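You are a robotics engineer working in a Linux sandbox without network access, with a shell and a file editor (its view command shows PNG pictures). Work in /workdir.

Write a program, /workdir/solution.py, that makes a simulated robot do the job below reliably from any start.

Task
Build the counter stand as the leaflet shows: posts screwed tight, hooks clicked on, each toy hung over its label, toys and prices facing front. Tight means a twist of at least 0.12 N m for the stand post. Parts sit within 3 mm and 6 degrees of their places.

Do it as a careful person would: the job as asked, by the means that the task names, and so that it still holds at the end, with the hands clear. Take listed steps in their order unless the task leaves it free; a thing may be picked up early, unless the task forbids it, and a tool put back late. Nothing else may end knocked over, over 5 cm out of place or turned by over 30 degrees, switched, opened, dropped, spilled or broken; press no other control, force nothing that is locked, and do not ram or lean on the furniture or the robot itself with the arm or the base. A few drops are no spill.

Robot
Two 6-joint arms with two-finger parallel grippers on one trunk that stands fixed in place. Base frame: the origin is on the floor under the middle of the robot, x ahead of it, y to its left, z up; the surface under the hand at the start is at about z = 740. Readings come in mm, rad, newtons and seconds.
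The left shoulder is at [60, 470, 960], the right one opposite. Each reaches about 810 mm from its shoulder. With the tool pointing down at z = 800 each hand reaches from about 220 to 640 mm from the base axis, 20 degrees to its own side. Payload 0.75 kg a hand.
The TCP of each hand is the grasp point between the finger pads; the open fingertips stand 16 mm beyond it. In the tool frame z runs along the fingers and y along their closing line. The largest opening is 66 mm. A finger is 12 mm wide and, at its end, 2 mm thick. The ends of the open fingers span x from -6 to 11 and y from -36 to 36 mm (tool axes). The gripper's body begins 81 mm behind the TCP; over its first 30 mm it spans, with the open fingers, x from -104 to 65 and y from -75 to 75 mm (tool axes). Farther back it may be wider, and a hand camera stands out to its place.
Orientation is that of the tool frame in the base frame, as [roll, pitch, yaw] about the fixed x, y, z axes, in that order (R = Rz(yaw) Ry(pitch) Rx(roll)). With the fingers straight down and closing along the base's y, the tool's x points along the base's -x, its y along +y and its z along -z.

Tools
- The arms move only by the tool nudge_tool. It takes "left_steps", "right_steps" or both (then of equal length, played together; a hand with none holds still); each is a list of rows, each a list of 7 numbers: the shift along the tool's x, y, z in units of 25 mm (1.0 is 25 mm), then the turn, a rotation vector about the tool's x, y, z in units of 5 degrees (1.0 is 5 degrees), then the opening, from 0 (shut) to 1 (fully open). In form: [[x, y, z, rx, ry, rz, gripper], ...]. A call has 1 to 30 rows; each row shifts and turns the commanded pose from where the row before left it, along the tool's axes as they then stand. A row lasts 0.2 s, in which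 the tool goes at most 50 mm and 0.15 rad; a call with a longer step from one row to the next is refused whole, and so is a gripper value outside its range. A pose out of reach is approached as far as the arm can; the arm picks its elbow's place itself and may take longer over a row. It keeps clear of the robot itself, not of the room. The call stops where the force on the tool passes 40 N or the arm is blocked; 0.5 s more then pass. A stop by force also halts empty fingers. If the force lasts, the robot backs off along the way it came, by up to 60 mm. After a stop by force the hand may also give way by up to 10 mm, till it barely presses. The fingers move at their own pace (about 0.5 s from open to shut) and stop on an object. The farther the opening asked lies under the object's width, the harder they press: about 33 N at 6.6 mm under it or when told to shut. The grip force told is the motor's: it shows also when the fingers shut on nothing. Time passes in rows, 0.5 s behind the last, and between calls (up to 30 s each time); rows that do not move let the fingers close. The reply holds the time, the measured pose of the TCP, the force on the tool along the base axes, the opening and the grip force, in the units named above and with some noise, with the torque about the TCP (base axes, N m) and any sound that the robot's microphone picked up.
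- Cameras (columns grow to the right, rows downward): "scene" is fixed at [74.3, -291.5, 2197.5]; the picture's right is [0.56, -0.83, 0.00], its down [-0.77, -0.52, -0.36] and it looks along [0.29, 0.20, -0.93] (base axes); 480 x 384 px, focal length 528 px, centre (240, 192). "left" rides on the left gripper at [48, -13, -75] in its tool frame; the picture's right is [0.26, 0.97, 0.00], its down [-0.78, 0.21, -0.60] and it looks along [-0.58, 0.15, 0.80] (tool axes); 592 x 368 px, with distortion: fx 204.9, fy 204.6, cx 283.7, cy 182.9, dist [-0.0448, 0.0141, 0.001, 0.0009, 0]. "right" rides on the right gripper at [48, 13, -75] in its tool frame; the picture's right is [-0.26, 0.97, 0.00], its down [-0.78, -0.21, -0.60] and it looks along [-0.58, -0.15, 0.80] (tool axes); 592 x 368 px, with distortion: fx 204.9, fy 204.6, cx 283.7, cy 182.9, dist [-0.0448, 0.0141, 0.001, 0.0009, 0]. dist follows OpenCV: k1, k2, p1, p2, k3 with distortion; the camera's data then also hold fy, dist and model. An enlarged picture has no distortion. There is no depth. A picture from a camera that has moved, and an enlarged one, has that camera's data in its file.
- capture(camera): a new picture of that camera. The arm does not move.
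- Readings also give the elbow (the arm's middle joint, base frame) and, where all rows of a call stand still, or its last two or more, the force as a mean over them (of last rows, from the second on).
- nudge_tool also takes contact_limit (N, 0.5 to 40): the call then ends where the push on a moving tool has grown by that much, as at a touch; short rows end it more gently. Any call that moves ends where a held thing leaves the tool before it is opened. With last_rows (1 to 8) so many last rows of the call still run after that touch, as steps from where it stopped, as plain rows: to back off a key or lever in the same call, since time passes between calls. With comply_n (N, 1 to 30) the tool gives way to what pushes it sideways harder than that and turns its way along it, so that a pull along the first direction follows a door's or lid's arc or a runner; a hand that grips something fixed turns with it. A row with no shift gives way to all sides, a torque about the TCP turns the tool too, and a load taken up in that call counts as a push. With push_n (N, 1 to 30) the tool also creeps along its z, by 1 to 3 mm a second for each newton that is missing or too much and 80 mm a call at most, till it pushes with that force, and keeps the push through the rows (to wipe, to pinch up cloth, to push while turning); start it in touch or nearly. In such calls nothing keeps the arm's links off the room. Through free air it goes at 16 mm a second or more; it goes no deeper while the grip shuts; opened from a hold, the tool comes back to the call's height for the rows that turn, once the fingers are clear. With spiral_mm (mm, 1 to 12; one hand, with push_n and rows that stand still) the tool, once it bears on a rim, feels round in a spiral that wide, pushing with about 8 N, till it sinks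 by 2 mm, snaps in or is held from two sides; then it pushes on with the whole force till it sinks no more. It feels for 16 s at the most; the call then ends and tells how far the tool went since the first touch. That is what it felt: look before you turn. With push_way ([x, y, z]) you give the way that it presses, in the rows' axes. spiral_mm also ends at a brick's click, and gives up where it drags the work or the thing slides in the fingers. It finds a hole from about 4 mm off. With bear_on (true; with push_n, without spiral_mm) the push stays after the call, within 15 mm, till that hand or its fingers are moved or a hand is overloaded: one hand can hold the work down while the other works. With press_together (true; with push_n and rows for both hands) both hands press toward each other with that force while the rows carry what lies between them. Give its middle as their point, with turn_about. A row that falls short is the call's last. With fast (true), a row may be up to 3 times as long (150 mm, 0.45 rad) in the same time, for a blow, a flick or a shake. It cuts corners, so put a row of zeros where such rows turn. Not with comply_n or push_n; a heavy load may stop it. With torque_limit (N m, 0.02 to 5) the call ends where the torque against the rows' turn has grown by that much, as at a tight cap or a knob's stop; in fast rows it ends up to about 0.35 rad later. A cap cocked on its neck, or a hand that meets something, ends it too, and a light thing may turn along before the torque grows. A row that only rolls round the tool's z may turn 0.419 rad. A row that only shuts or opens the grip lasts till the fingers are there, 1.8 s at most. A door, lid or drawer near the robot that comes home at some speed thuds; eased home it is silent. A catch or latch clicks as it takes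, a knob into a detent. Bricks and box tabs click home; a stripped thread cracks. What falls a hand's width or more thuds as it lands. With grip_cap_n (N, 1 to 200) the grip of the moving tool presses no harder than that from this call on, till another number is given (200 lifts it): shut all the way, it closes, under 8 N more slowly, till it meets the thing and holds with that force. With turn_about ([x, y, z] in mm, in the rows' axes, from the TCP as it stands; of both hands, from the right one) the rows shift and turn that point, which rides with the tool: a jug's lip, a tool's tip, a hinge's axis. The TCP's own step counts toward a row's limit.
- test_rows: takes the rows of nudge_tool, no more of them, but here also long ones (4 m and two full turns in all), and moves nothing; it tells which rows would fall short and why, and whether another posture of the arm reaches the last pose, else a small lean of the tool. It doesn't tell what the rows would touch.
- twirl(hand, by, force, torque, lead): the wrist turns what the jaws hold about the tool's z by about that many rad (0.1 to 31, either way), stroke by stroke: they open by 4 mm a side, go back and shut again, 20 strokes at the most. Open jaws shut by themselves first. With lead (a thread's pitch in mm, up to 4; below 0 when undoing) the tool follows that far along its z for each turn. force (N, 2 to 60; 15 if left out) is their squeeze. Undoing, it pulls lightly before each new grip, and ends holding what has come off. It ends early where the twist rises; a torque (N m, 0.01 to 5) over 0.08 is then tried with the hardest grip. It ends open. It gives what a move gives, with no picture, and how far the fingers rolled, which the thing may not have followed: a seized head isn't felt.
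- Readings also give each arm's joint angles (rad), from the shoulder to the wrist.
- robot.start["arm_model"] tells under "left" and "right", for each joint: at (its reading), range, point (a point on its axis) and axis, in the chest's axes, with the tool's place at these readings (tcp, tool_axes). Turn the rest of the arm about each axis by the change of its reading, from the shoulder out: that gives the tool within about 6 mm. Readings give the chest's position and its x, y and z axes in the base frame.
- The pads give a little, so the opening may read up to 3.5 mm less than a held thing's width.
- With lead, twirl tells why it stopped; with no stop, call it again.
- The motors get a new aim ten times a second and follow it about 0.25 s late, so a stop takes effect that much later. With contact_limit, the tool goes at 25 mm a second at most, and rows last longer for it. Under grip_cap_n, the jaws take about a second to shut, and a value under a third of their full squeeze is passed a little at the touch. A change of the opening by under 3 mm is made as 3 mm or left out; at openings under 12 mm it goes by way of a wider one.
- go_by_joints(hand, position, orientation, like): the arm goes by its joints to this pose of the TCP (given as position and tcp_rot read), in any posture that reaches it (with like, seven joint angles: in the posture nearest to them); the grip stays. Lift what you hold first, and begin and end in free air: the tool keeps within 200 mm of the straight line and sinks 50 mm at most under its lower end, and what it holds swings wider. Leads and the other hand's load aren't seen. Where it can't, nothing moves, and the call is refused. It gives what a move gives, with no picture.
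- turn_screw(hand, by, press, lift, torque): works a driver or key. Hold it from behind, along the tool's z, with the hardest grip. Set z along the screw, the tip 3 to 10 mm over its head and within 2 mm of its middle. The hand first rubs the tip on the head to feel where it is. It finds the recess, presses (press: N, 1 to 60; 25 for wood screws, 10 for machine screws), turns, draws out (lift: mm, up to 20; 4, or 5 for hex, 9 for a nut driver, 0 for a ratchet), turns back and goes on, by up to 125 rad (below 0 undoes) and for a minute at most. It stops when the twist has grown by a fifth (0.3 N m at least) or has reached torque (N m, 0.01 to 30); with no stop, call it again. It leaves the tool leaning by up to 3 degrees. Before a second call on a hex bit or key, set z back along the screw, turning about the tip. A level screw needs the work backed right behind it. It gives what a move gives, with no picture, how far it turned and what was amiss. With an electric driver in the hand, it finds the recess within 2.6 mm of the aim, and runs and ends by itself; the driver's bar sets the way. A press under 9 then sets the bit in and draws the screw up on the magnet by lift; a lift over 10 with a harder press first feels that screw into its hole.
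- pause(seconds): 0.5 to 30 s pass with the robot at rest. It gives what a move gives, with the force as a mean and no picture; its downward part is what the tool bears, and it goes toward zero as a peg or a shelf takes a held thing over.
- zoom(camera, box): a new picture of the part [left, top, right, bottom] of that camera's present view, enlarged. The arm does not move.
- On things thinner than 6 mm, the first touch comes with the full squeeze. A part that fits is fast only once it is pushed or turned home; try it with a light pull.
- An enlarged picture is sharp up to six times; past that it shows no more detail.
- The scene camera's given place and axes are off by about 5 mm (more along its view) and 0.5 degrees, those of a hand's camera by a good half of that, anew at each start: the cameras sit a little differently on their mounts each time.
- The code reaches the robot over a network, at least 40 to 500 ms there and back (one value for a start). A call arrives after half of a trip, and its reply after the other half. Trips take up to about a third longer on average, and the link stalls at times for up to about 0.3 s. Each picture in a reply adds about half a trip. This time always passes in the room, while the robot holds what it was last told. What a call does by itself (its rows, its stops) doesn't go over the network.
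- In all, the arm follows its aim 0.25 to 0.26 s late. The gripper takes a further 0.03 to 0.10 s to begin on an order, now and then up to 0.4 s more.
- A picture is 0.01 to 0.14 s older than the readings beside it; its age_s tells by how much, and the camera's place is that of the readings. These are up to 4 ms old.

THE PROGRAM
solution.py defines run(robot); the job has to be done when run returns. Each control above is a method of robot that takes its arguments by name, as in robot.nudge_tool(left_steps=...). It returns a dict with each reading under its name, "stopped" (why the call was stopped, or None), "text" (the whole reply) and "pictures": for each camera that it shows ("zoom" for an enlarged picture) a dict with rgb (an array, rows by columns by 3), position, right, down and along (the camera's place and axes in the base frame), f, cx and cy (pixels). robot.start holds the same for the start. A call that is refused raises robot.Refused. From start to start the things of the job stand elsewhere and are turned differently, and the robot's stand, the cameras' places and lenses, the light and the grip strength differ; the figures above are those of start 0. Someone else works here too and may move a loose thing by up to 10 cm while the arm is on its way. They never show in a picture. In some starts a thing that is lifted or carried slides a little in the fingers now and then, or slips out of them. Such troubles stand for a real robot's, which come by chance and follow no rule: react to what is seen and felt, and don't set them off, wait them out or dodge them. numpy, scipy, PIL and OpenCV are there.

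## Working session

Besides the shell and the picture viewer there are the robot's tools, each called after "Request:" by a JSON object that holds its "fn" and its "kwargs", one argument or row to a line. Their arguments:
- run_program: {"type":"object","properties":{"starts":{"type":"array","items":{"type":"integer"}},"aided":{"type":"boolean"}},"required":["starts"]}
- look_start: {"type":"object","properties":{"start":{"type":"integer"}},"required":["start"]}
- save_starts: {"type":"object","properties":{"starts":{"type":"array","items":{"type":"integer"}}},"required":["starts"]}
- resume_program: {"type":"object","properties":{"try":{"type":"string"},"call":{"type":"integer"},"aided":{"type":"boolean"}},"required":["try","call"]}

Start 0 reads:
t: 0.0
left_position: [356.2, 218.9, 1018.7]
left_tcp_rot: [3.128, -0.016, 3.14]
left_wrist_force: [0.1, -0.2, -0.2]
left_moment: [0.03, -0.02, -0.03]
left_width: 66.1
left_gripper_force: 0.0
left_joint angles: [0.703, 0.117, 0.0, 1.562, 0.002, 1.484, 0.7]
left_elbow: [132.2, 409.1, 1251.0]
right_position: [276.3, -83.5, 1082.1]
right_tcp_rot: [-3.122, -0.01, -3.134]
right_wrist_force: [0.1, 0.9, 0.2]
right_moment: [-0.03, -0.01, 0.0]
right_width: 66.1
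right_gripper_force: 0.0
right_joint angles: [1.059, 0.326, 0.0, 1.054, 0.002, 1.782, 1.052]
right_elbow: [135.0, -337.0, 1225.0]
chest position: [0.1, 0.1, 959.9]
chest axes: [[1.0, 0.0, 0.0], [0.0, 1.0, 0.0], [0.0, 0.0, 1.0]]
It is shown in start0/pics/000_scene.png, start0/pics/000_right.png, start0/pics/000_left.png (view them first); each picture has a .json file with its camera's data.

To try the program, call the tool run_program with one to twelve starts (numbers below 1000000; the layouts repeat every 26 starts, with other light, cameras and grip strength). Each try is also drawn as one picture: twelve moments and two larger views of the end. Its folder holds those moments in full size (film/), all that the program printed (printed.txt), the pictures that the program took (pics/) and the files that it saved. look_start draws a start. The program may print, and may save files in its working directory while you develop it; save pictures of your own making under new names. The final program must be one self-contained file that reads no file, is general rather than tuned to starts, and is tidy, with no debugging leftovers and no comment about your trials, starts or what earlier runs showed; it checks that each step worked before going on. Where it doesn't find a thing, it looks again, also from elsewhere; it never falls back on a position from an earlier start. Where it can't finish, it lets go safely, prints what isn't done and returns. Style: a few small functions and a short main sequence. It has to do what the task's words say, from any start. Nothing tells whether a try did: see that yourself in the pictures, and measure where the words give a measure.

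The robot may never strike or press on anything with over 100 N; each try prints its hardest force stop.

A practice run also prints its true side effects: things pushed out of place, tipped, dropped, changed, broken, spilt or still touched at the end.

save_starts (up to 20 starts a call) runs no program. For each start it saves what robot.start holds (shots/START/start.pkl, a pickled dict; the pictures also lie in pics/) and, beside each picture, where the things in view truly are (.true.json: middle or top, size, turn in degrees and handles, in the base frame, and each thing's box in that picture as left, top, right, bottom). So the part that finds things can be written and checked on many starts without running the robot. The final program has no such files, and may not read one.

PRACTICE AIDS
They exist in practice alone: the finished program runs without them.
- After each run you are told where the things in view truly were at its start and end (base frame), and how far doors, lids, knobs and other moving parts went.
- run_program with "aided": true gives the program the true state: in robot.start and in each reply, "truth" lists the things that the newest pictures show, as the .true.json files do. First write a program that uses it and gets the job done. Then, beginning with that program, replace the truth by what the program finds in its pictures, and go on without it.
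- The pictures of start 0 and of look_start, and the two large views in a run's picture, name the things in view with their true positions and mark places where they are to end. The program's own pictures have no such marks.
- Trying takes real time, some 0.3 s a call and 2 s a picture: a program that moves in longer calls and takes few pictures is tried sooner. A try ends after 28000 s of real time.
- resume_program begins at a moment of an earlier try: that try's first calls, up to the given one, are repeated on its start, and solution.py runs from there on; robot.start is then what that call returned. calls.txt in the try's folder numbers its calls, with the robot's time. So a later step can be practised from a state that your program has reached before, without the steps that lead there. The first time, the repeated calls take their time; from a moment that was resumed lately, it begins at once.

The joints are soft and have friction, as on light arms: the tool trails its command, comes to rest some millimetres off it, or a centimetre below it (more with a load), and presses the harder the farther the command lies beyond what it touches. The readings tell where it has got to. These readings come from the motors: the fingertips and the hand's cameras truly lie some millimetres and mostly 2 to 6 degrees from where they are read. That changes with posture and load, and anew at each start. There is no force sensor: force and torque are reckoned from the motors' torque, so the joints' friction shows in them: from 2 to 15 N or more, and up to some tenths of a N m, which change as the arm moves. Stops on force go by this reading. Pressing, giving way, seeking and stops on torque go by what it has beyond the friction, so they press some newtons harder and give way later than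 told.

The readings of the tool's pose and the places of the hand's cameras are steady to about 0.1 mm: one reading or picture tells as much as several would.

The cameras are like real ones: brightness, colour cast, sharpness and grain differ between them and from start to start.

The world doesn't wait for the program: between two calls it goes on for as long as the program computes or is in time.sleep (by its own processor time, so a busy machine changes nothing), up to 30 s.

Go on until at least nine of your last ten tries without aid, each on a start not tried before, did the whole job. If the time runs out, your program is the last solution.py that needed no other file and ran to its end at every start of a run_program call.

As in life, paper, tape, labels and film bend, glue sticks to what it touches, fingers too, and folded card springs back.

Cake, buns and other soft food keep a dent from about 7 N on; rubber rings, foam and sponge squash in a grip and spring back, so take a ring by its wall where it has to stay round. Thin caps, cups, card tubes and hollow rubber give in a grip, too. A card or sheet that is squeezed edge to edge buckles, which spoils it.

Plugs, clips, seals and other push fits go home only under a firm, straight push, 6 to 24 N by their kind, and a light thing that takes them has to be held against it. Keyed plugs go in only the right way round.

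```bash
cd /workdir; ls -laR . | head -50; cat start0/pics/*.json; nproc; free -g; python3 -c "import cv2, scipy, numpy; print(cv2.__version__, scipy.__version__, numpy.__version__)"
```

```text
.:
total 16
drwxr-xr-x  4 agent agent 4096 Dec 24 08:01 .
drwxr-xr-x 22 root  root  4096 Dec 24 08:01 ..
drwxr-xr-x  2 agent agent 4096 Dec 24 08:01 pics
drwxr-xr-x  3 agent agent 4096 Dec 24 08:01 start0

./pics:
total 8
drwxr-xr-x 2 agent agent 4096 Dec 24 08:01 .
drwxr-xr-x 4 agent agent 4096 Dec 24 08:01 ..

./start0:
total 12
drwxr-xr-x 3 agent agent 4096 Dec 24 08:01 .
drwxr-xr-x 4 agent agent 4096 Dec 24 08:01 ..
drwxr-xr-x 2 agent agent 4096 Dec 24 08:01 pics

./start0/pics:
total 908
drwxr-xr-x 2 agent agent   4096 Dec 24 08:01 .
drwxr-xr-x 3 agent agent   4096 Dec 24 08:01 ..
-rw-r--r-- 1 agent agent    272 Jan  1  1970 000_left.json
-rw-r--r-- 1 agent agent 285421 Jan  1  1970 000_left.png
-rw-r--r-- 1 agent agent    274 Jan  1  1970 000_right.json
-rw-r--r-- 1 agent agent 345579 Jan  1  1970 000_right.png
-rw-r--r-- 1 agent agent    194 Jan  1  1970 000_scene.json
-rw-r--r-- 1 agent agent 272161 Jan  1  1970 000_scene.png
{"position": [309.0, 205.8, 1094.0], "right": [-0.2535, 0.9672, 0.0172], "down": [0.786, 0.1956, 0.5864], "along": [0.5639, 0.1622, -0.8098], "f": 204.9, "cx": 283.7, "cy": 182.9, "fy": 204.6, "dist": [-0.0448, 0.0141, 0.001, 0.0009, 0], "model": "radial", "age_s": 0.025}{"position": [228.4, -69.5, 1157.5], "right": [0.2498, 0.9681, -0.0202], "down": [0.7837, -0.1897, 0.5915], "along": [0.5688, -0.1637, -0.806], "f": 204.9, "cx": 283.7, "cy": 182.9, "fy": 204.6, "dist": [-0.0448, 0.0141, 0.001, 0.0009, 0], "model": "radial", "age_s": 0.052}{"position": [74.3, -291.5, 2197.5], "right": [0.56, -0.8285, 0.0], "down": [-0.7745, -0.5235, -0.3551], "along":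 [0.2942, 0.1988, -0.9348], "f": 527.5, "cx": 240.0, "cy": 192.0, "age_s": 0.037}2
               total        used        free      shared  buff/cache   available
Mem:               3           0           3           0           0           3
Swap:              0           0           0
4.12.0 1.16.1 2.3.5
```

View /workdir/start0/pics/000_scene.png

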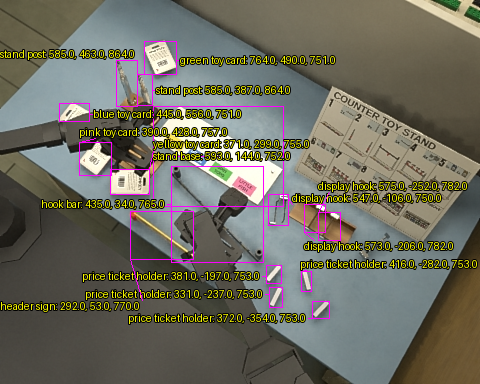

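View /workdir/start0/pics/000_right.png

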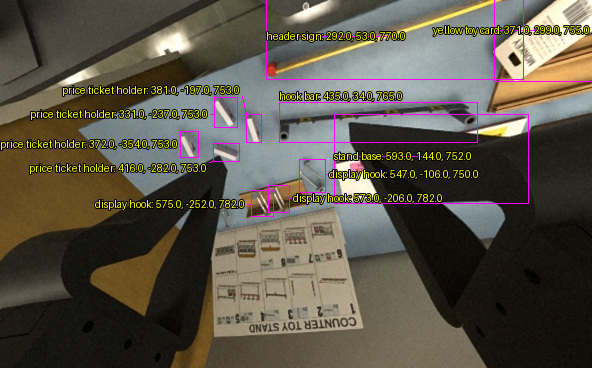

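View /workdir/start0/pics/000_left.png

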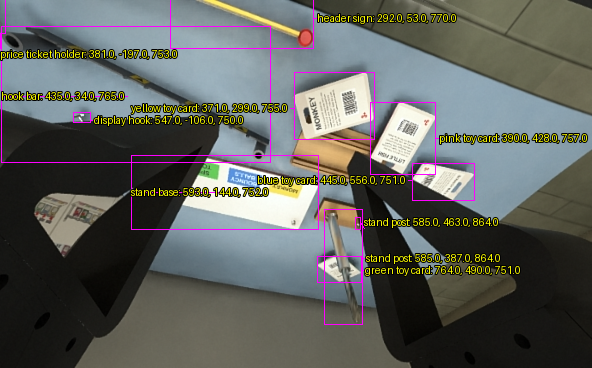

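Request:
{"fn": "save_starts", "kwargs": {
  "starts": [0,1,2,3,4,5,6,7,8,9,10,11,12,13,14,15,16,17,18,19]
}}

```text
shots/0: start.pkl, pics/000_scene.true.json, pics/000_right.true.json, pics/000_left.true.json
shots/1: start.pkl, pics/000_scene.true.json, pics/000_right.true.json, pics/000_left.true.json
shots/2: start.pkl, pics/000_scene.true.json, pics/000_right.true.json, pics/000_left.true.json
shots/3: start.pkl, pics/000_scene.true.json, pics/000_right.true.json, pics/000_left.true.json
shots/4: start.pkl, pics/000_scene.true.json, pics/000_right.true.json, pics/000_left.true.json
shots/5: start.pkl, pics/000_scene.true.json, pics/000_right.true.json, pics/000_left.true.json
shots/6: start.pkl, pics/000_scene.true.json, pics/000_right.true.json, pics/000_left.true.json
shots/7: start.pkl, pics/000_scene.true.json, pics/000_right.true.json, pics/000_left.true.json
shots/8: start.pkl, pics/000_scene.true.json, pics/000_right.true.json, pics/000_left.true.json
shots/9: start.pkl, pics/000_scene.true.json, pics/000_right.true.json, pics/000_left.true.json
shots/10: start.pkl, pics/000_scene.true.json, pics/000_right.true.json, pics/000_left.true.json
shots/11: start.pkl, pics/000_scene.true.json, pics/000_right.true.json, pics/000_left.true.json
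shots/12: start.pkl, pics/000_scene.true.json, pics/000_right.true.json, pics/000_left.true.json
shots/13: start.pkl, pics/000_scene.true.json, pics/000_right.true.json, pics/000_left.true.json
shots/14: start.pkl, pics/000_scene.true.json, pics/000_right.true.json, pics/000_left.true.json
shots/15: start.pkl, pics/000_scene.true.json, pics/000_right.true.json, pics/000_left.true.json
shots/16: start.pkl, pics/000_scene.true.json, pics/000_right.true.json, pics/000_left.true.json
shots/17: start.pkl, pics/000_scene.true.json, pics/000_right.true.json, pics/000_left.true.json
shots/18: start.pkl, pics/000_scene.true.json, pics/000_right.true.json, pics/000_left.true.json
shots/19: start.pkl, pics/000_scene.true.json, pics/000_right.true.json, pics/000_left.true.json
```

Request:
{"fn": "look_start", "kwargs": {
  "start": 1
}}

```text
t: 0.0
left_position: [334.3, 115.7, 1015.1]
left_tcp_rot: [3.123, -0.014, 3.138]
left_wrist_force: [1.1, 1.1, -0.7]
left_moment: [-0.02, -0.03, 0.01]
left_width: 65.9
left_gripper_force: 0.0
left_joint angles: [0.911, 0.328, 0.0, 1.278, 0.0, 1.56, 0.908]
left_elbow: [154.1, 349.0, 1225.0]
right_position: [313.8, -162.3, 1087.1]
right_tcp_rot: [-3.124, -0.014, -3.138]
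right_wrist_force: [-0.3, 0.3, 0.8]
right_moment: [-0.03, 0.02, 0.0]
right_width: 65.9
right_gripper_force: 0.1
right_joint angles: [0.881, 0.159, 0.0, 1.279, 0.0, 1.726, 0.876]
right_elbow: [127.1, -387.9, 1246.9]
chest position: [0.0, 0.0, 959.9]
chest axes: [[1.0, -0.0002, 0.0], [0.0002, 1.0, 0.0], [0.0, 0.0, 1.0]]
pictures: runs/002_start1/pics/000_scene.png, runs/002_start1/pics/000_right.png, runs/002_start1/pics/000_left.png
```

```bash
cd /workdir; ls -R shots/0; cat shots/0/pics/000_scene.true.json; echo; python3 -c "
import pickle
d=pickle.load(open('shots/0/start.pkl','rb'))
for k,v in d.items():
    if k=='pictures':
        for c,p in v.items(): print(c,{a:(b if a!='rgb' else b.shape) for a,b in p.items()})
    else: print(k,':',v)
"
```

```text
shots/0:
pics
start.pkl

shots/0/pics:
000_left.json
000_left.png
000_left.true.json
000_right.json
000_right.png
000_right.true.json
000_scene.json
000_scene.png
000_scene.true.json
{"time_s": 0.0, "things": [{"name": "stand base", "centre": [593.0, 144.0, 752.0], "size": [384.0, 136.0, 25.0], "yaw": -90.0, "tilt": 0, "foot_top_z": [740.0, 765.0], "box": [153, 106, 283, 206]}, {"name": "hook bar", "centre": [435.0, 34.0, 765.0], "size": [364.0, 24.0, 50.0], "yaw": -102.0, "tilt": 0, "foot_top_z": [740.0, 790.0], "box": [171, 166, 263, 262]}, {"name": "yellow toy card", "centre": [371.0, 299.0, 755.0], "size": [72.0, 22.0, 112.0], "yaw": 34.0, "tilt": 90, "foot_top_z": [738.0, 773.0], "box": [110, 169, 149, 194]}, {"name": "blue toy card", "centre": [445.0, 556.0, 751.0], "size": [72.0, 22.0, 112.0], "yaw": -176.0, "tilt": 90, "foot_top_z": [740.0, 762.0], "box": [59, 103, 89, 121]}, {"name": "green toy card", "centre": [764.0, 490.0, 751.0], "size": [72.0, 22.0, 112.0], "yaw": 148.0, "tilt": 90, "foot_top_z": [740.0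, 762.0], "box": [144, 41, 176, 74]}, {"name": "pink toy card", "centre": [390.0, 428.0, 757.0], "size": [72.0, 22.0, 112.0], "yaw": 88.0, "tilt": 80, "foot_top_z": [737.0, 778.0], "box": [79, 142, 111, 175]}, {"name": "price ticket holder", "centre": [372.0, -354.0, 753.0], "size": [52.0, 11.0, 26.0], "yaw": 169.0, "tilt": 0, "foot_top_z": [740.0, 766.0], "box": [312, 301, 329, 318]}, {"name": "price ticket holder", "centre": [331.0, -237.0, 753.0], "size": [52.0, 11.0, 26.0], "yaw": -173.0, "tilt": 0, "foot_top_z": [740.0, 766.0], "box": [269, 287, 282, 307]}, {"name": "price ticket holder", "centre": [416.0, -282.0, 753.0], "size": [52.0, 11.0, 26.0], "yaw": 46.0, "tilt": 0, "foot_top_z": [740.0, 766.0], "box": [301, 271, 311, 291]}, {"name": "price ticket holder", "centre": [381.0, -197.0, 753.0], "size": [52.0, 11.0, 26.0], "yaw": 174.0, "tilt": 0, "foot_top_z": [740.0, 766.0], "box": [266, 265, 281, 283]}, {"name": "header sign", "centre": [292.0, 53.0, 770.0], "size": [364.0, 20.0, 60.0], "yaw": -91.0, "tilt": 0, "foot_top_z": [740.0, 800.0], "box": [130, 211, 193, 259]}, {"name": "stand post", "centre": [585.0, 463.0, 864.0], "size": [28.0, 28.0, 220.0], "yaw": -90.0, "tilt": 0, "foot_top_z": [754.0, 974.0], "box": [116, 60, 137, 106]}, {"name": "stand post", "centre": [585.0, 387.0, 864.0], "size": [28.0, 28.0, 220.0], "yaw": -90.0, "tilt": 0, "foot_top_z": [754.0, 974.0], "box": [137, 74, 152, 105]}, {"name": "display hook", "centre": [547.0, -106.0, 750.0], "size": [24.0, 88.0, 48.0], "yaw": -152.0, "tilt": 90, "foot_top_z": [736.0, 765.0], "box": [268, 194, 288, 225]}, {"name": "display hook", "centre": [573.0, -206.0, 782.0], "size": [24.0, 88.0, 48.0], "yaw": -88.0, "tilt": 3, "foot_top_z": [756.0, 808.0], "box": [304, 204, 325, 232]}, {"name": "display hook",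 "centre": [575.0, -252.0, 782.0], "size": [24.0, 88.0, 48.0], "yaw": -88.0, "tilt": 3, "foot_top_z": [756.0, 808.0], "box": [318, 212, 340, 240]}]}
stopped : None
text : t: 0.0
left_position: [356.2, 218.9, 1018.7]
left_tcp_rot: [3.128, -0.016, 3.14]
left_wrist_force: [0.1, -0.2, -0.2]
left_moment: [0.03, -0.02, -0.03]
left_width: 66.1
left_gripper_force: 0.0
left_joint angles: [0.703, 0.117, 0.0, 1.562, 0.002, 1.484, 0.7]
left_elbow: [132.2, 409.1, 1251.0]
right_position: [276.3, -83.5, 1082.1]
right_tcp_rot: [-3.122, -0.01, -3.134]
right_wrist_force: [0.1, 0.9, 0.2]
right_moment: [-0.03, -0.01, 0.0]
right_width: 66.1
right_gripper_force: 0.0
right_joint angles: [1.059, 0.326, 0.0, 1.054, 0.002, 1.782, 1.052]
right_elbow: [135.0, -337.0, 1225.0]
chest position: [0.1, 0.1, 959.9]
chest axes: [[1.0, 0.0, 0.0], [0.0, 1.0, 0.0], [0.0, 0.0, 1.0]]
t : 0.0
left_position : [356.2, 218.9, 1018.7]
left_tcp_rot : [3.128, -0.016, 3.14]
left_wrist_force : [0.1, -0.2, -0.2]
left_moment : [0.03, -0.02, -0.03]
left_width : 66.1
left_gripper_force : 0.0
left_joint angles : [0.703, 0.117, 0.0, 1.562, 0.002, 1.484, 0.7]
left_elbow : [132.2, 409.1, 1251.0]
right_position : [276.3, -83.5, 1082.1]
right_tcp_rot : [-3.122, -0.01, -3.134]
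right_wrist_force : [0.1, 0.9, 0.2]
right_moment : [-0.03, -0.01, 0.0]
right_width : 66.1
right_gripper_force : 0.0
right_joint angles : [1.059, 0.326, 0.0, 1.054, 0.002, 1.782, 1.052]
right_elbow : [135.0, -337.0, 1225.0]
chest position : [0.1, 0.1, 959.9]
chest axes : [[1.0, 0.0, 0.0], [0.0, 1.0, 0.0], [0.0, 0.0, 1.0]]
scene {'position': array([  74.3, -291.5, 2197.5]), 'right': array([ 0.56  , -0.8285,  0.    ]), 'down': array([-0.7745, -0.5235, -0.3551]), 'along': array([ 0.2942,  0.1988, -0.9348]), 'f': 527.5, 'cx': 240.0, 'cy': 192.0, 'age_s': 0.037, 'rgb': (384, 480, 3)}
right {'position': array([ 228.4,  -69.5, 1157.5]), 'right': array([ 0.2498,  0.9681, -0.0202]), 'down': array([ 0.7837, -0.1897,  0.5915]), 'along': array([ 0.5688, -0.1637, -0.806 ]), 'f': 204.9, 'cx': 283.7, 'cy': 182.9, 'fy': 204.6, 'dist': array([-0.0448,  0.0141,  0.001 ,  0.0009,  0.    ]), 'model': 'radial', 'age_s': 0.052, 'rgb': (368, 592, 3)}
left {'position': array([ 309. ,  205.8, 1094. ]), 'right': array([-0.2535,  0.9672,  0.0172]), 'down': array([0.786 , 0.1956, 0.5864]), 'along': array([ 0.5639,  0.1622, -0.8098]), 'f': 204.9, 'cx': 283.7, 'cy': 182.9, 'fy': 204.6, 'dist': array([-0.0448,  0.0141,  0.001 ,  0.0009,  0.    ]), 'model': 'radial', 'age_s': 0.025, 'rgb': (368, 592, 3)}
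arm_model : {'left': {'at': [0.70267, 0.11711, 0.0, 1.56259, 0.00105, 1.48353, 0.69988], 'range': [[-3.05433, 3.05433], [-1.81514, 1.22173], [0.0, 0.0], [0.03491, 3.10669], [-3.05433, 3.05433], [-1.8326, 2.19911], [-3.05433, 3.05433]], 'point': [[60.0, 470.0, -48.0], [60.0, 470.0, 0.0], [60.0, 470.0, 0.0], [131.9, 409.1, 291.0], [283.6, 280.6, 269.3], [359.5, 216.4, 258.4], [357.7, 217.8, 153.7]], 'axis': [[0.0, 0.0, -1.0], [0.6463, 0.7631, 0.0], [0.0, 0.0, 0.0], [0.6463, 0.7631, 0.0], [-0.7586, 0.6425, 0.1087], [0.6462, 0.7632, -0.001], [0.0171, -0.0132, 0.9998]], 'slides': [False, False, False, False, False, False, False], 'tcp': [356.1, 219.0, 58.7], 'tool_axes': [[-0.9999, 0.0018, 0.0163], [0.002, 0.9999, 0.0132], [-0.0163, 0.0132, -0.9998]]}, 'right': {'at': [1.05994, 0.32638, 0.0, 1.05435, 0.0014, 1.78285, 1.05226], 'range': [[-3.05433, 3.05433], [-1.81514, 1.22173], [0.0, 0.0], [0.03491, 3.10669], [-3.05433, 3.05433], [-1.8326, 2.19911], [-3.05433, 3.05433]], 'point': [[60.0, -470.0, -48.1], [60.0, -470.0, 0.0], [60.0, -470.0, 0.0], [134.6, -336.9, 265.1], [230.6, -165.6, 302.8], [278.7, -79.9, 321.7], [277.4, -81.8, 217.0]], 'axis': [[0.0, 0.0, 1.0], [-0.8723, 0.4889, 0.0], [0.0, 0.0, 0.0], [-0.8723, 0.4889, 0.0], [0.4801, 0.8566, 0.1889], [-0.8724, 0.4887, 0.0013], [-0.0119, -0.0186, -0.9998]], 'slides': [False, False, False, False, False, False, False], 'tcp': [276.3, -83.6, 122.0], 'tool_axes': [[-0.9999, -0.007, 0.0112], [-0.0073, 0.9998, -0.0185], [-0.0111, -0.0186, -0.9998]]}}
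```

Request:
{"fn": "save_starts", "kwargs": {
  "starts": [20,21,22,23,24,25,26,27,28,29,30,31,32,33,34,35,36,37,38,39]
}}

```text
shots/20: start.pkl, pics/000_scene.true.json, pics/000_right.true.json, pics/000_left.true.json
shots/21: start.pkl, pics/000_scene.true.json, pics/000_right.true.json, pics/000_left.true.json
shots/22: start.pkl, pics/000_scene.true.json, pics/000_right.true.json, pics/000_left.true.json
shots/23: start.pkl, pics/000_scene.true.json, pics/000_right.true.json, pics/000_left.true.json
shots/24: start.pkl, pics/000_scene.true.json, pics/000_right.true.json, pics/000_left.true.json
shots/25: start.pkl, pics/000_scene.true.json, pics/000_right.true.json, pics/000_left.true.json
shots/26: start.pkl, pics/000_scene.true.json, pics/000_right.true.json, pics/000_left.true.json
shots/27: start.pkl, pics/000_scene.true.json, pics/000_right.true.json, pics/000_left.true.json
shots/28: start.pkl, pics/000_scene.true.json, pics/000_right.true.json, pics/000_left.true.json
shots/29: start.pkl, pics/000_scene.true.json, pics/000_right.true.json, pics/000_left.true.json
shots/30: start.pkl, pics/000_scene.true.json, pics/000_right.true.json, pics/000_left.true.json
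shots/31: start.pkl, pics/000_scene.true.json, pics/000_right.true.json, pics/000_left.true.json
shots/32: start.pkl, pics/000_scene.true.json, pics/000_right.true.json, pics/000_left.true.json
shots/33: start.pkl, pics/000_scene.true.json, pics/000_right.true.json, pics/000_left.true.json
shots/34: start.pkl, pics/000_scene.true.json, pics/000_right.true.json, pics/000_left.true.json
shots/35: start.pkl, pics/000_scene.true.json, pics/000_right.true.json, pics/000_left.true.json
shots/36: start.pkl, pics/000_scene.true.json, pics/000_right.true.json, pics/000_left.true.json
shots/37: start.pkl, pics/000_scene.true.json, pics/000_right.true.json, pics/000_left.true.json
shots/38: start.pkl, pics/000_scene.true.json, pics/000_right.true.json, pics/000_left.true.json
shots/39: start.pkl, pics/000_scene.true.json, pics/000_right.true.json, pics/000_left.true.json
```

```bash
cd /workdir; mkdir -p tmp; cat > mont.py <<'E'
import sys, cv2, numpy as np
def mont(files,out,cols,scale=1):
    ims=[cv2.imread(f) for f in files]
    h=max(i.shape[0] for i in ims); w=max(i.shape[1] for i in ims)
    rows=(len(ims)+cols-1)//cols
    M=np.zeros((rows*h,cols*w,3),np.uint8)
    for k,i in enumerate(ims):
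        M[k//cols*h:k//cols*h+i.shape[0],k%cols*w:k%cols*w+i.shape[1]]=i
    if scale!=1: M=cv2.resize(M,None,fx=scale,fy=scale,interpolation=cv2.INTER_CUBIC if scale>1 else cv2.INTER_AREA)
    cv2.imwrite(out,M)
if __name__=='__main__':
    mont(sys.argv[4:],sys.argv[1],int(sys.argv[2]),float(sys.argv[3]))
E
python3 mont.py tmp/a.png 3 1.3 shots/{0,1,2,3,4,5}/pics/000_scene.png
python3 mont.py tmp/b.png 3 1.3 shots/{6,7,8,9,10,11}/pics/000_scene.png
python3 - <<'E'
import json
for s in range(0,27):
    th={}
    for c in ['scene','left','right']:
        for t in json.load(open(f'/workdir/shots/{s}/pics/000_{c}.true.json'))['things']:
            th[(t['name'],tuple(t['centre']))]=t
    print('start',s)
    for k in sorted(th):
        t=th[k]
        print('   ',t['name'],t['centre'],t['size'],t['yaw'],t['tilt'],t['foot_top_z'],[ (a,b) for a,b in t.items() if a not in('name','centre','size','yaw','tilt','foot_top_z','box')])
    if s>7: break
E
```

```text
start 0
    blue toy card [445.0, 556.0, 751.0] [72.0, 22.0, 112.0] -176.0 90 [740.0, 762.0] []
    display hook [547.0, -106.0, 750.0] [24.0, 88.0, 48.0] -152.0 90 [736.0, 765.0] []
    display hook [573.0, -206.0, 782.0] [24.0, 88.0, 48.0] -88.0 3 [756.0, 808.0] []
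    display hook [575.0, -252.0, 782.0] [24.0, 88.0, 48.0] -88.0 3 [756.0, 808.0] []
    green toy card [764.0, 490.0, 751.0] [72.0, 22.0, 112.0] 148.0 90 [740.0, 762.0] []
    header sign [292.0, 53.0, 770.0] [364.0, 20.0, 60.0] -91.0 0 [740.0, 800.0] []
    hook bar [435.0, 34.0, 765.0] [364.0, 24.0, 50.0] -102.0 0 [740.0, 790.0] []
    pink toy card [390.0, 428.0, 757.0] [72.0, 22.0, 112.0] 88.0 80 [737.0, 778.0] []
    price ticket holder [331.0, -237.0, 753.0] [52.0, 11.0, 26.0] -173.0 0 [740.0, 766.0] []
    price ticket holder [372.0, -354.0, 753.0] [52.0, 11.0, 26.0] 169.0 0 [740.0, 766.0] []
    price ticket holder [381.0, -197.0, 753.0] [52.0, 11.0, 26.0] 174.0 0 [740.0, 766.0] []
    price ticket holder [416.0, -282.0, 753.0] [52.0, 11.0, 26.0] 46.0 0 [740.0, 766.0] []
    stand base [593.0, 144.0, 752.0] [384.0, 136.0, 25.0] -90.0 0 [740.0, 765.0] []
    stand post [585.0, 387.0, 864.0] [28.0, 28.0, 220.0] -90.0 0 [754.0, 974.0] []
    stand post [585.0, 463.0, 864.0] [28.0, 28.0, 220.0] -90.0 0 [754.0, 974.0] []
    yellow toy card [371.0, 299.0, 755.0] [72.0, 22.0, 112.0] 34.0 90 [738.0, 773.0] []
start 1
    blue toy card [464.0, 498.0, 758.0] [72.0, 22.0, 112.0] 43.0 84 [737.0, 779.0] []
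    display hook [606.0, -308.0, 782.0] [24.0, 88.0, 48.0] -90.0 3 [756.0, 808.0] []
    display hook [606.0, -262.0, 782.0] [24.0, 88.0, 48.0] -90.0 3 [756.0, 808.0] []
    display hook [606.0, -216.0, 782.0] [24.0, 88.0, 48.0] -90.0 3 [756.0, 808.0] []
    green toy card [575.0, 271.0, 751.0] [72.0, 22.0, 112.0] -83.0 90 [740.0, 762.0] []
    header sign [355.0, -18.0, 770.0] [364.0, 20.0, 60.0] -90.0 0 [740.0, 800.0] []
    hook bar [412.0, 102.0, 765.0] [364.0, 24.0, 50.0] -91.0 0 [740.0, 790.0] []
    pink toy card [326.0, 353.0, 751.0] [72.0, 22.0, 112.0] 88.0 90 [740.0, 762.0] []
    price ticket holder [414.0, -224.0, 753.0] [52.0, 11.0, 26.0] -153.0 0 [740.0, 766.0] []
    price ticket holder [432.0, -379.0, 753.0] [52.0, 11.0, 26.0] 175.0 0 [740.0, 766.0] []
    price ticket holder [507.0, -310.0, 753.0] [52.0, 11.0, 26.0] 109.0 0 [740.0, 766.0] []
    price ticket holder [627.0, -431.0, 753.0] [52.0, 11.0, 26.0] -99.0 0 [740.0, 766.0] []
    stand base [542.0, 37.0, 752.0] [384.0, 136.0, 25.0] -80.0 0 [740.0, 765.0] []
    stand post [686.0, 418.0, 864.0] [28.0, 28.0, 220.0] -84.0 0 [754.0, 974.0] []
    stand post [694.0, 342.0, 864.0] [28.0, 28.0, 220.0] -84.0 0 [754.0, 974.0] []
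    yellow toy card [520.0, 385.0, 755.0] [72.0, 22.0, 112.0] -119.0 89 [738.0, 772.0] []
start 2
    blue toy card [706.0, 357.0, 751.0] [72.0, 22.0, 112.0] -124.0 90 [740.0, 762.0] []
    display hook [536.0, -225.0, 769.0] [24.0, 88.0, 48.0] -89.0 5 [741.0, 797.0] []
    display hook [556.0, -308.0, 782.0] [24.0, 88.0, 48.0] -90.0 3 [756.0, 808.0] []
    display hook [556.0, -262.0, 782.0] [24.0, 88.0, 48.0] -90.0 3 [756.0, 808.0] []
    green toy card [668.0, 438.0, 751.0] [72.0, 22.0, 112.0] -154.0 91 [739.0, 763.0] []
    header sign [335.0, 98.0, 770.0] [364.0, 20.0, 60.0] 78.0 0 [740.0, 800.0] []
    hook bar [647.0, -58.0, 765.0] [364.0, 24.0, 50.0] 90.0 0 [740.0, 790.0] []
    pink toy card [292.0, 450.0, 751.0] [72.0, 22.0, 112.0] 145.0 90 [740.0, 762.0] []
    price ticket holder [339.0, -171.0, 753.0] [52.0, 11.0, 26.0] -11.0 0 [740.0, 766.0] []
    price ticket holder [409.0, -341.0, 753.0] [52.0, 11.0, 26.0] -115.0 0 [740.0, 766.0] []
    price ticket holder [465.0, -315.0, 753.0] [52.0, 11.0, 26.0] 90.0 0 [740.0, 766.0] []
    price ticket holder [553.0, -407.0, 753.0] [52.0, 11.0, 26.0] 2.0 0 [740.0, 766.0] []
    stand base [506.0, 27.0, 752.0] [384.0, 136.0, 25.0] -100.0 0 [740.0, 765.0] []
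    stand post [515.0, 374.0, 864.0] [28.0, 28.0, 220.0] -106.0 0 [754.0, 974.0] []
    stand post [536.0, 447.0, 864.0] [28.0, 28.0, 220.0] -106.0 0 [754.0, 974.0] []
    yellow toy card [500.0, 290.0, 751.0] [72.0, 22.0, 112.0] 120.0 90 [740.0, 762.0] []
start 3
    blue toy card [416.0, 537.0, 751.0] [72.0, 22.0, 112.0] 5.0 90 [740.0, 762.0] []
    display hook [502.0, -177.0, 782.0] [24.0, 88.0, 48.0] -90.0 3 [756.0, 808.0] []
    display hook [503.0, -269.0, 782.0] [24.0, 88.0, 48.0] -90.0 3 [756.0, 808.0] []
    display hook [503.0, -223.0, 782.0] [24.0, 88.0, 48.0] -90.0 3 [756.0, 808.0] []
    green toy card [716.0, 150.0, 751.0] [72.0, 22.0, 112.0] 2.0 90 [740.0, 762.0] []
    header sign [302.0, -56.0, 770.0] [364.0, 20.0, 60.0] 93.0 0 [740.0, 800.0] []
    hook bar [359.0, 88.0, 765.0] [364.0, 24.0, 50.0] -90.0 0 [740.0, 790.0] []
    pink toy card [681.0, 249.0, 752.0] [72.0, 22.0, 112.0] 34.0 89 [740.0, 764.0] []
    price ticket holder [277.0, -339.0, 753.0] [52.0, 11.0, 26.0] 132.0 0 [740.0, 766.0] []
    price ticket holder [335.0, -316.0, 753.0] [52.0, 11.0, 26.0] -76.0 0 [740.0, 766.0] []
    price ticket holder [458.0, -401.0, 753.0] [52.0, 11.0, 26.0] -1.0 0 [740.0, 766.0] []
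    price ticket holder [492.0, -108.0, 753.0] [52.0, 11.0, 26.0] -97.0 0 [740.0, 766.0] []
    stand base [465.0, 136.0, 752.0] [384.0, 136.0, 25.0] -91.0 0 [740.0, 765.0] []
    stand post [555.0, 405.0, 864.0] [28.0, 28.0, 220.0] -101.0 0 [754.0, 974.0] []
    stand post [570.0, 479.0, 864.0] [28.0, 28.0, 220.0] -101.0 0 [754.0, 974.0] []
    yellow toy card [256.0, 591.0, 751.0] [72.0, 22.0, 112.0] 138.0 90 [740.0, 762.0] []
start 4
    blue toy card [444.0, 488.0, 751.0] [72.0, 22.0, 112.0] 174.0 90 [740.0, 762.0] []
    display hook [497.0, -318.0, 782.0] [24.0, 88.0, 48.0] -76.0 3 [756.0, 808.0] []
    display hook [509.0, -362.0, 782.0] [24.0, 88.0, 48.0] -76.0 3 [756.0, 808.0] []
    display hook [520.0, -407.0, 782.0] [24.0, 88.0, 48.0] -76.0 3 [756.0, 808.0] []
    green toy card [700.0, 289.0, 751.0] [72.0, 22.0, 112.0] -99.0 90 [740.0, 762.0] []
    header sign [276.0, -28.0, 770.0] [364.0, 20.0, 60.0] -89.0 0 [740.0, 800.0] []
    hook bar [326.0, -54.0, 765.0] [364.0, 24.0, 50.0] -90.0 0 [740.0, 790.0] []
    pink toy card [309.0, 528.0, 751.0] [72.0, 22.0, 112.0] 42.0 90 [740.0, 762.0] []
    price ticket holder [224.0, 23.0, 753.0] [52.0, 11.0, 26.0] 97.0 0 [740.0, 766.0] []
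    price ticket holder [285.0, -290.0, 753.0] [52.0, 11.0, 26.0] -158.0 0 [740.0, 766.0] []
    price ticket holder [315.0, -485.0, 753.0] [52.0, 11.0, 26.0] -156.0 0 [740.0, 766.0] []
    price ticket holder [347.0, -405.0, 753.0] [52.0, 11.0, 26.0] 25.0 0 [740.0, 766.0] []
    stand base [490.0, -7.0, 752.0] [384.0, 136.0, 25.0] -100.0 0 [740.0, 765.0] []
    stand post [498.0, 325.0, 864.0] [28.0, 28.0, 220.0] -73.0 0 [754.0, 974.0] []
    stand post [520.0, 253.0, 864.0] [28.0, 28.0, 220.0] -73.0 0 [754.0, 974.0] []
    yellow toy card [559.0, 502.0, 751.0] [72.0, 22.0, 112.0] 169.0 90 [740.0, 762.0] []
start 5
    blue toy card [269.0, 470.0, 751.0] [72.0, 22.0, 112.0] 88.0 90 [740.0, 762.0] []
    display hook [556.0, -308.0, 782.0] [24.0, 88.0, 48.0] -90.0 3 [756.0, 808.0] []
    display hook [556.0, -262.0, 782.0] [24.0, 88.0, 48.0] -90.0 3 [756.0, 808.0] []
    display hook [587.0, -162.0, 750.0] [24.0, 88.0, 48.0] 164.0 90 [736.0, 765.0] []
    green toy card [666.0, 324.0, 751.0] [72.0, 22.0, 112.0] 69.0 90 [740.0, 762.0] []
    header sign [322.0, 50.0, 770.0] [364.0, 20.0, 60.0] -90.0 0 [740.0, 800.0] []
    hook bar [410.0, 50.0, 765.0] [364.0, 24.0, 50.0] -90.0 0 [740.0, 790.0] []
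    pink toy card [458.0, 490.0, 755.0] [72.0, 22.0, 112.0] -112.0 90 [738.0, 772.0] []
    price ticket holder [274.0, -98.0, 753.0] [52.0, 11.0, 26.0] -94.0 0 [740.0, 766.0] []
    price ticket holder [285.0, -294.0, 753.0] [52.0, 11.0, 26.0] -50.0 0 [740.0, 766.0] []
    price ticket holder [454.0, -262.0, 753.0] [52.0, 11.0, 26.0] 33.0 0 [740.0, 766.0] []
    price ticket holder [463.0, -347.0, 753.0] [52.0, 11.0, 26.0] -50.0 0 [740.0, 766.0] []
    stand base [525.0, 50.0, 752.0] [384.0, 136.0, 25.0] -90.0 0 [740.0, 765.0] []
    stand post [585.0, 337.0, 864.0] [28.0, 28.0, 220.0] -90.0 0 [754.0, 974.0] []
    stand post [585.0, 413.0, 864.0] [28.0, 28.0, 220.0] -90.0 0 [754.0, 974.0] []
    yellow toy card [592.0, 489.0, 751.0] [72.0, 22.0, 112.0] -10.0 90 [740.0, 762.0] []
start 6
    blue toy card [713.0, 204.0, 751.0] [72.0, 22.0, 112.0] -3.0 90 [740.0, 762.0] []
    display hook [588.0, -274.0, 782.0] [24.0, 88.0, 48.0] -118.0 3 [756.0, 808.0] []
    display hook [609.0, -233.0, 782.0] [24.0, 88.0, 48.0] -118.0 3 [756.0, 808.0] []
    display hook [655.0, -156.0, 762.0] [24.0, 88.0, 48.0] -125.0 3 [736.0, 788.0] []
    green toy card [303.0, 307.0, 754.0] [72.0, 22.0, 112.0] -58.0 100 [733.0, 774.0] []
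    header sign [278.0, 42.0, 770.0] [364.0, 20.0, 60.0] 92.0 0 [740.0, 800.0] []
    hook bar [413.0, 42.0, 765.0] [364.0, 24.0, 50.0] -91.0 0 [740.0, 790.0] []
    pink toy card [503.0, 432.0, 751.0] [72.0, 22.0, 112.0] -144.0 90 [740.0, 762.0] []
    price ticket holder [329.0, -414.0, 753.0] [52.0, 11.0, 26.0] 89.0 0 [740.0, 766.0] []
    price ticket holder [333.0, -194.0, 753.0] [52.0, 11.0, 26.0] 16.0 0 [740.0, 766.0] []
    price ticket holder [335.0, -113.0, 753.0] [52.0, 11.0, 26.0] -117.0 0 [740.0, 766.0] []
    price ticket holder [458.0, -408.0, 753.0] [52.0, 11.0, 26.0] 38.0 0 [740.0, 766.0] []
    stand base [525.0, 50.0, 752.0] [384.0, 136.0, 25.0] -90.0 0 [740.0, 765.0] []
    stand post [618.0, 321.0, 864.0] [28.0, 28.0, 220.0] -93.0 0 [754.0, 974.0] []
    stand post [621.0, 397.0, 864.0] [28.0, 28.0, 220.0] -93.0 0 [754.0, 974.0] []
    yellow toy card [478.0, 576.0, 751.0] [72.0, 22.0, 112.0] -65.0 90 [740.0, 762.0] []
start 7
    blue toy card [642.0, 87.0, 752.0] [72.0, 22.0, 112.0] 106.0 89 [740.0, 764.0] []
    display hook [469.0, -243.0, 782.0] [24.0, 88.0, 48.0] -76.0 3 [756.0, 808.0] []
    display hook [480.0, -288.0, 782.0] [24.0, 88.0, 48.0] -76.0 3 [756.0, 808.0] []
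    display hook [491.0, -333.0, 782.0] [24.0, 88.0, 48.0] -76.0 3 [756.0, 808.0] []
    green toy card [454.0, 361.0, 751.0] [72.0, 22.0, 112.0] 93.0 90 [740.0, 762.0] []
    header sign [265.0, 25.0, 770.0] [364.0, 20.0, 60.0] -86.0 0 [740.0, 800.0] []
    hook bar [371.0, -46.0, 765.0] [364.0, 24.0, 50.0] 88.0 0 [740.0, 790.0] []
    pink toy card [664.0, 363.0, 751.0] [72.0, 22.0, 112.0] 135.0 90 [740.0, 762.0] []
    price ticket holder [332.0, -284.0, 753.0] [52.0, 11.0, 26.0] -108.0 0 [740.0, 766.0] []
    price ticket holder [376.0, -323.0, 753.0] [52.0, 11.0, 26.0] 92.0 0 [740.0, 766.0] []
    price ticket holder [423.0, -469.0, 753.0] [52.0, 11.0, 26.0] -61.0 0 [740.0, 766.0] []
    price ticket holder [592.0, -273.0, 753.0] [52.0, 11.0, 26.0] 85.0 0 [740.0, 766.0] []
    stand base [475.0, 60.0, 752.0] [384.0, 136.0, 25.0] -90.0 0 [740.0, 765.0] []
    stand post [535.0, 337.0, 864.0] [28.0, 28.0, 220.0] -90.0 0 [754.0, 974.0] []
    stand post [535.0, 413.0, 864.0] [28.0, 28.0, 220.0] -90.0 0 [754.0, 974.0] []
    yellow toy card [687.0, 131.0, 751.0] [72.0, 22.0, 112.0] -165.0 90 [740.0, 762.0] []
start 8
    blue toy card [754.0, 346.0, 751.0] [72.0, 22.0, 112.0] -171.0 90 [740.0, 762.0] []
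    display hook [576.0, -296.0, 782.0] [24.0, 88.0, 48.0] -90.0 3 [756.0, 808.0] []
    display hook [576.0, -250.0, 782.0] [24.0, 88.0, 48.0] -90.0 3 [756.0, 808.0] []
    display hook [576.0, -204.0, 782.0] [24.0, 88.0, 48.0] -90.0 3 [756.0, 808.0] []
    green toy card [627.0, 489.0, 751.0] [72.0, 22.0, 112.0] 169.0 90 [740.0, 762.0] []
    header sign [351.0, 64.0, 770.0] [364.0, 20.0, 60.0] -87.0 0 [740.0, 800.0] []
    hook bar [421.0, 69.0, 765.0] [364.0, 24.0, 50.0] -93.0 0 [740.0, 790.0] []
    pink toy card [275.0, 181.0, 751.0] [72.0, 22.0, 112.0] -175.0 90 [740.0, 762.0] []
    price ticket holder [352.0, -197.0, 753.0] [52.0, 11.0, 26.0] 176.0 0 [740.0, 766.0] []
    price ticket holder [368.0, -441.0, 753.0] [52.0, 11.0, 26.0] -164.0 0 [740.0, 766.0] []
    price ticket holder [423.0, -321.0, 753.0] [52.0, 11.0, 26.0] 43.0 0 [740.0, 766.0] []
    price ticket holder [436.0, -184.0, 753.0] [52.0, 11.0, 26.0] -95.0 0 [740.0, 766.0] []
    stand base [546.0, 38.0, 752.0] [384.0, 136.0, 25.0] -96.0 0 [740.0, 765.0] []
    stand post [608.0, 358.0, 864.0] [28.0, 28.0, 220.0] -87.0 0 [754.0, 974.0] []
    stand post [613.0, 282.0, 864.0] [28.0, 28.0, 220.0] -87.0 0 [754.0, 974.0] []
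    yellow toy card [407.0, 473.0, 800.0] [72.0, 22.0, 112.0] 45.0 10 [738.0, 861.0] []
```

View /workdir/tmp/a.png

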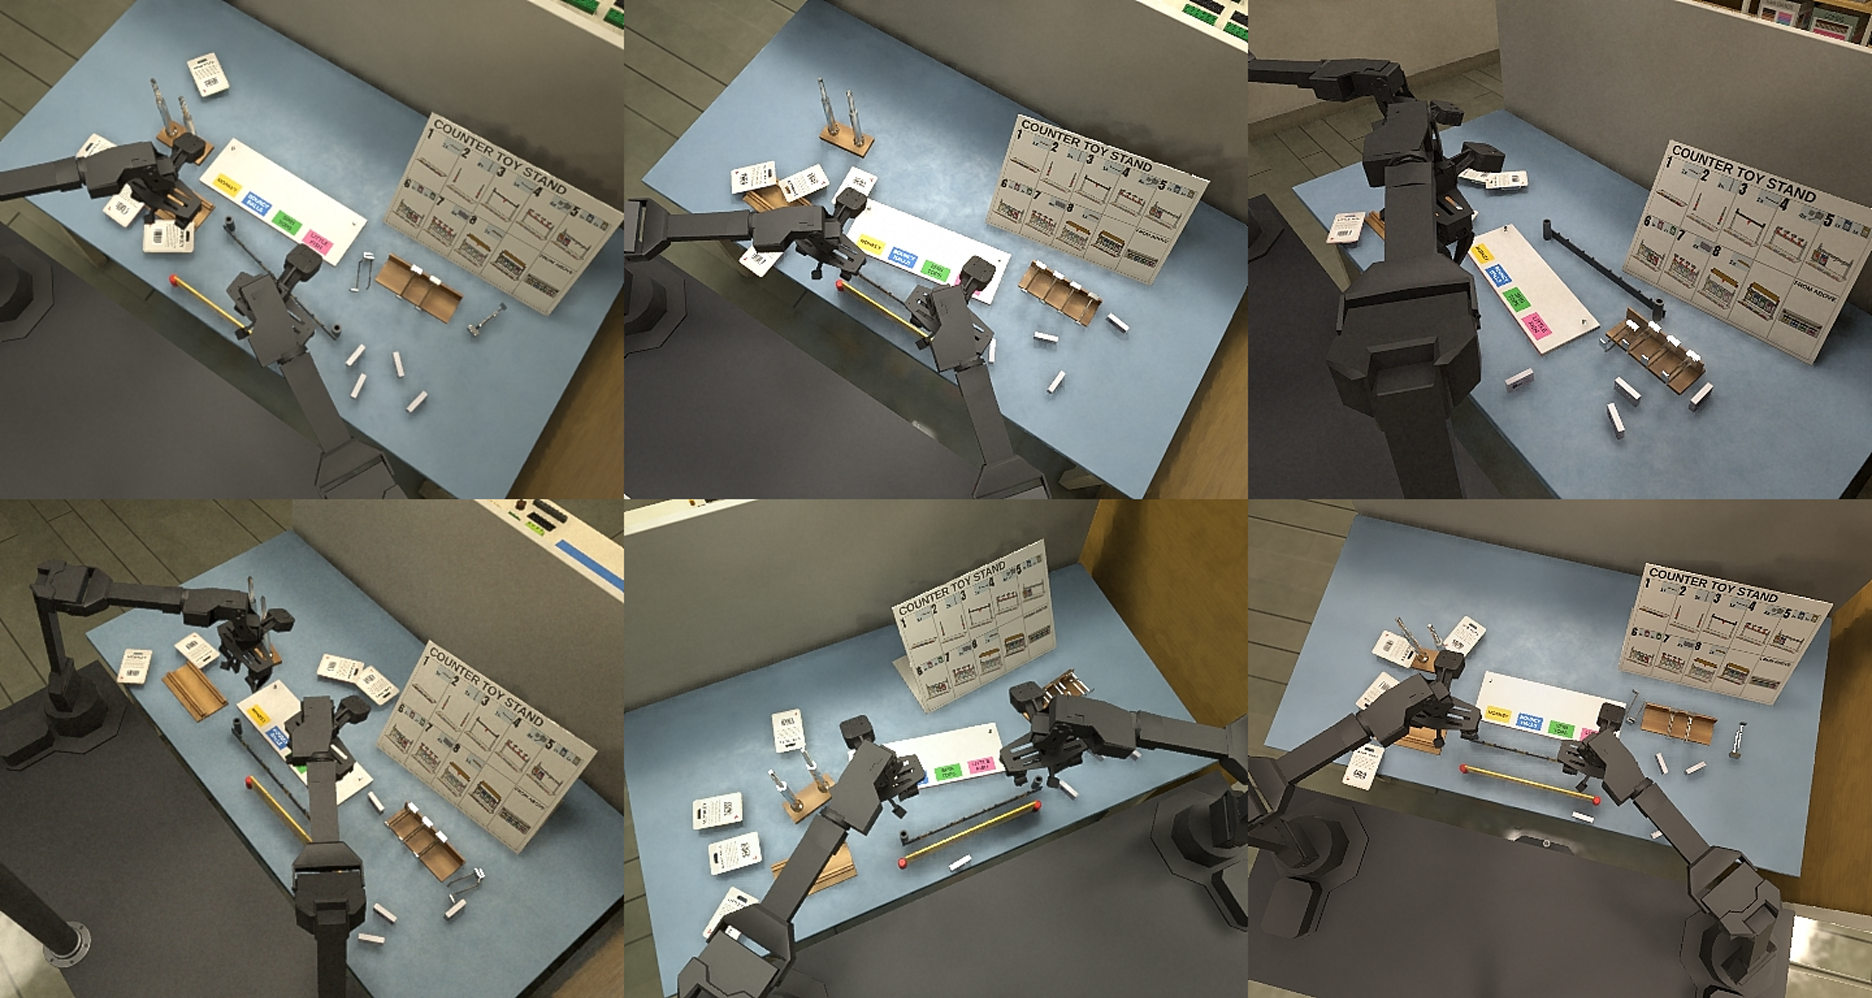

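```bash
cd /workdir; cat > solution.py <<'E'
import numpy as np, cv2
def sv(n,p): cv2.imwrite(n+'.png',p['rgb'][:,:,::-1]); print(n,{k:(v if k!='rgb' else v.shape) for k,v in p.items()})
def run(robot):
    print([ (k) for k in robot.start]); print(dir(robot))
    for t in robot.start.get('truth',[]): print(t)
    boxes={'leaf':[280,100,480,290],'l1':[295,110,385,190],'l2':[350,125,440,205],'l3':[390,140,480,220],'l4':[285,165,375,245],'l5':[340,185,430,265],'l6':[375,200,465,280],
    'hooks':[260,225,360,315],'price':[190,270,290,350],'base':[165,165,285,280],'bar':[220,160,330,255],'cards':[140,110,230,170],'card2':[40,145,120,205]}
    for n,b in boxes.items():
        r=robot.zoom(camera='scene',box=b)
        sv(n,r['pictures']['zoom'])
    print(r['text'])
    print(r.get('truth'))
E
```

```text
(no output)
```

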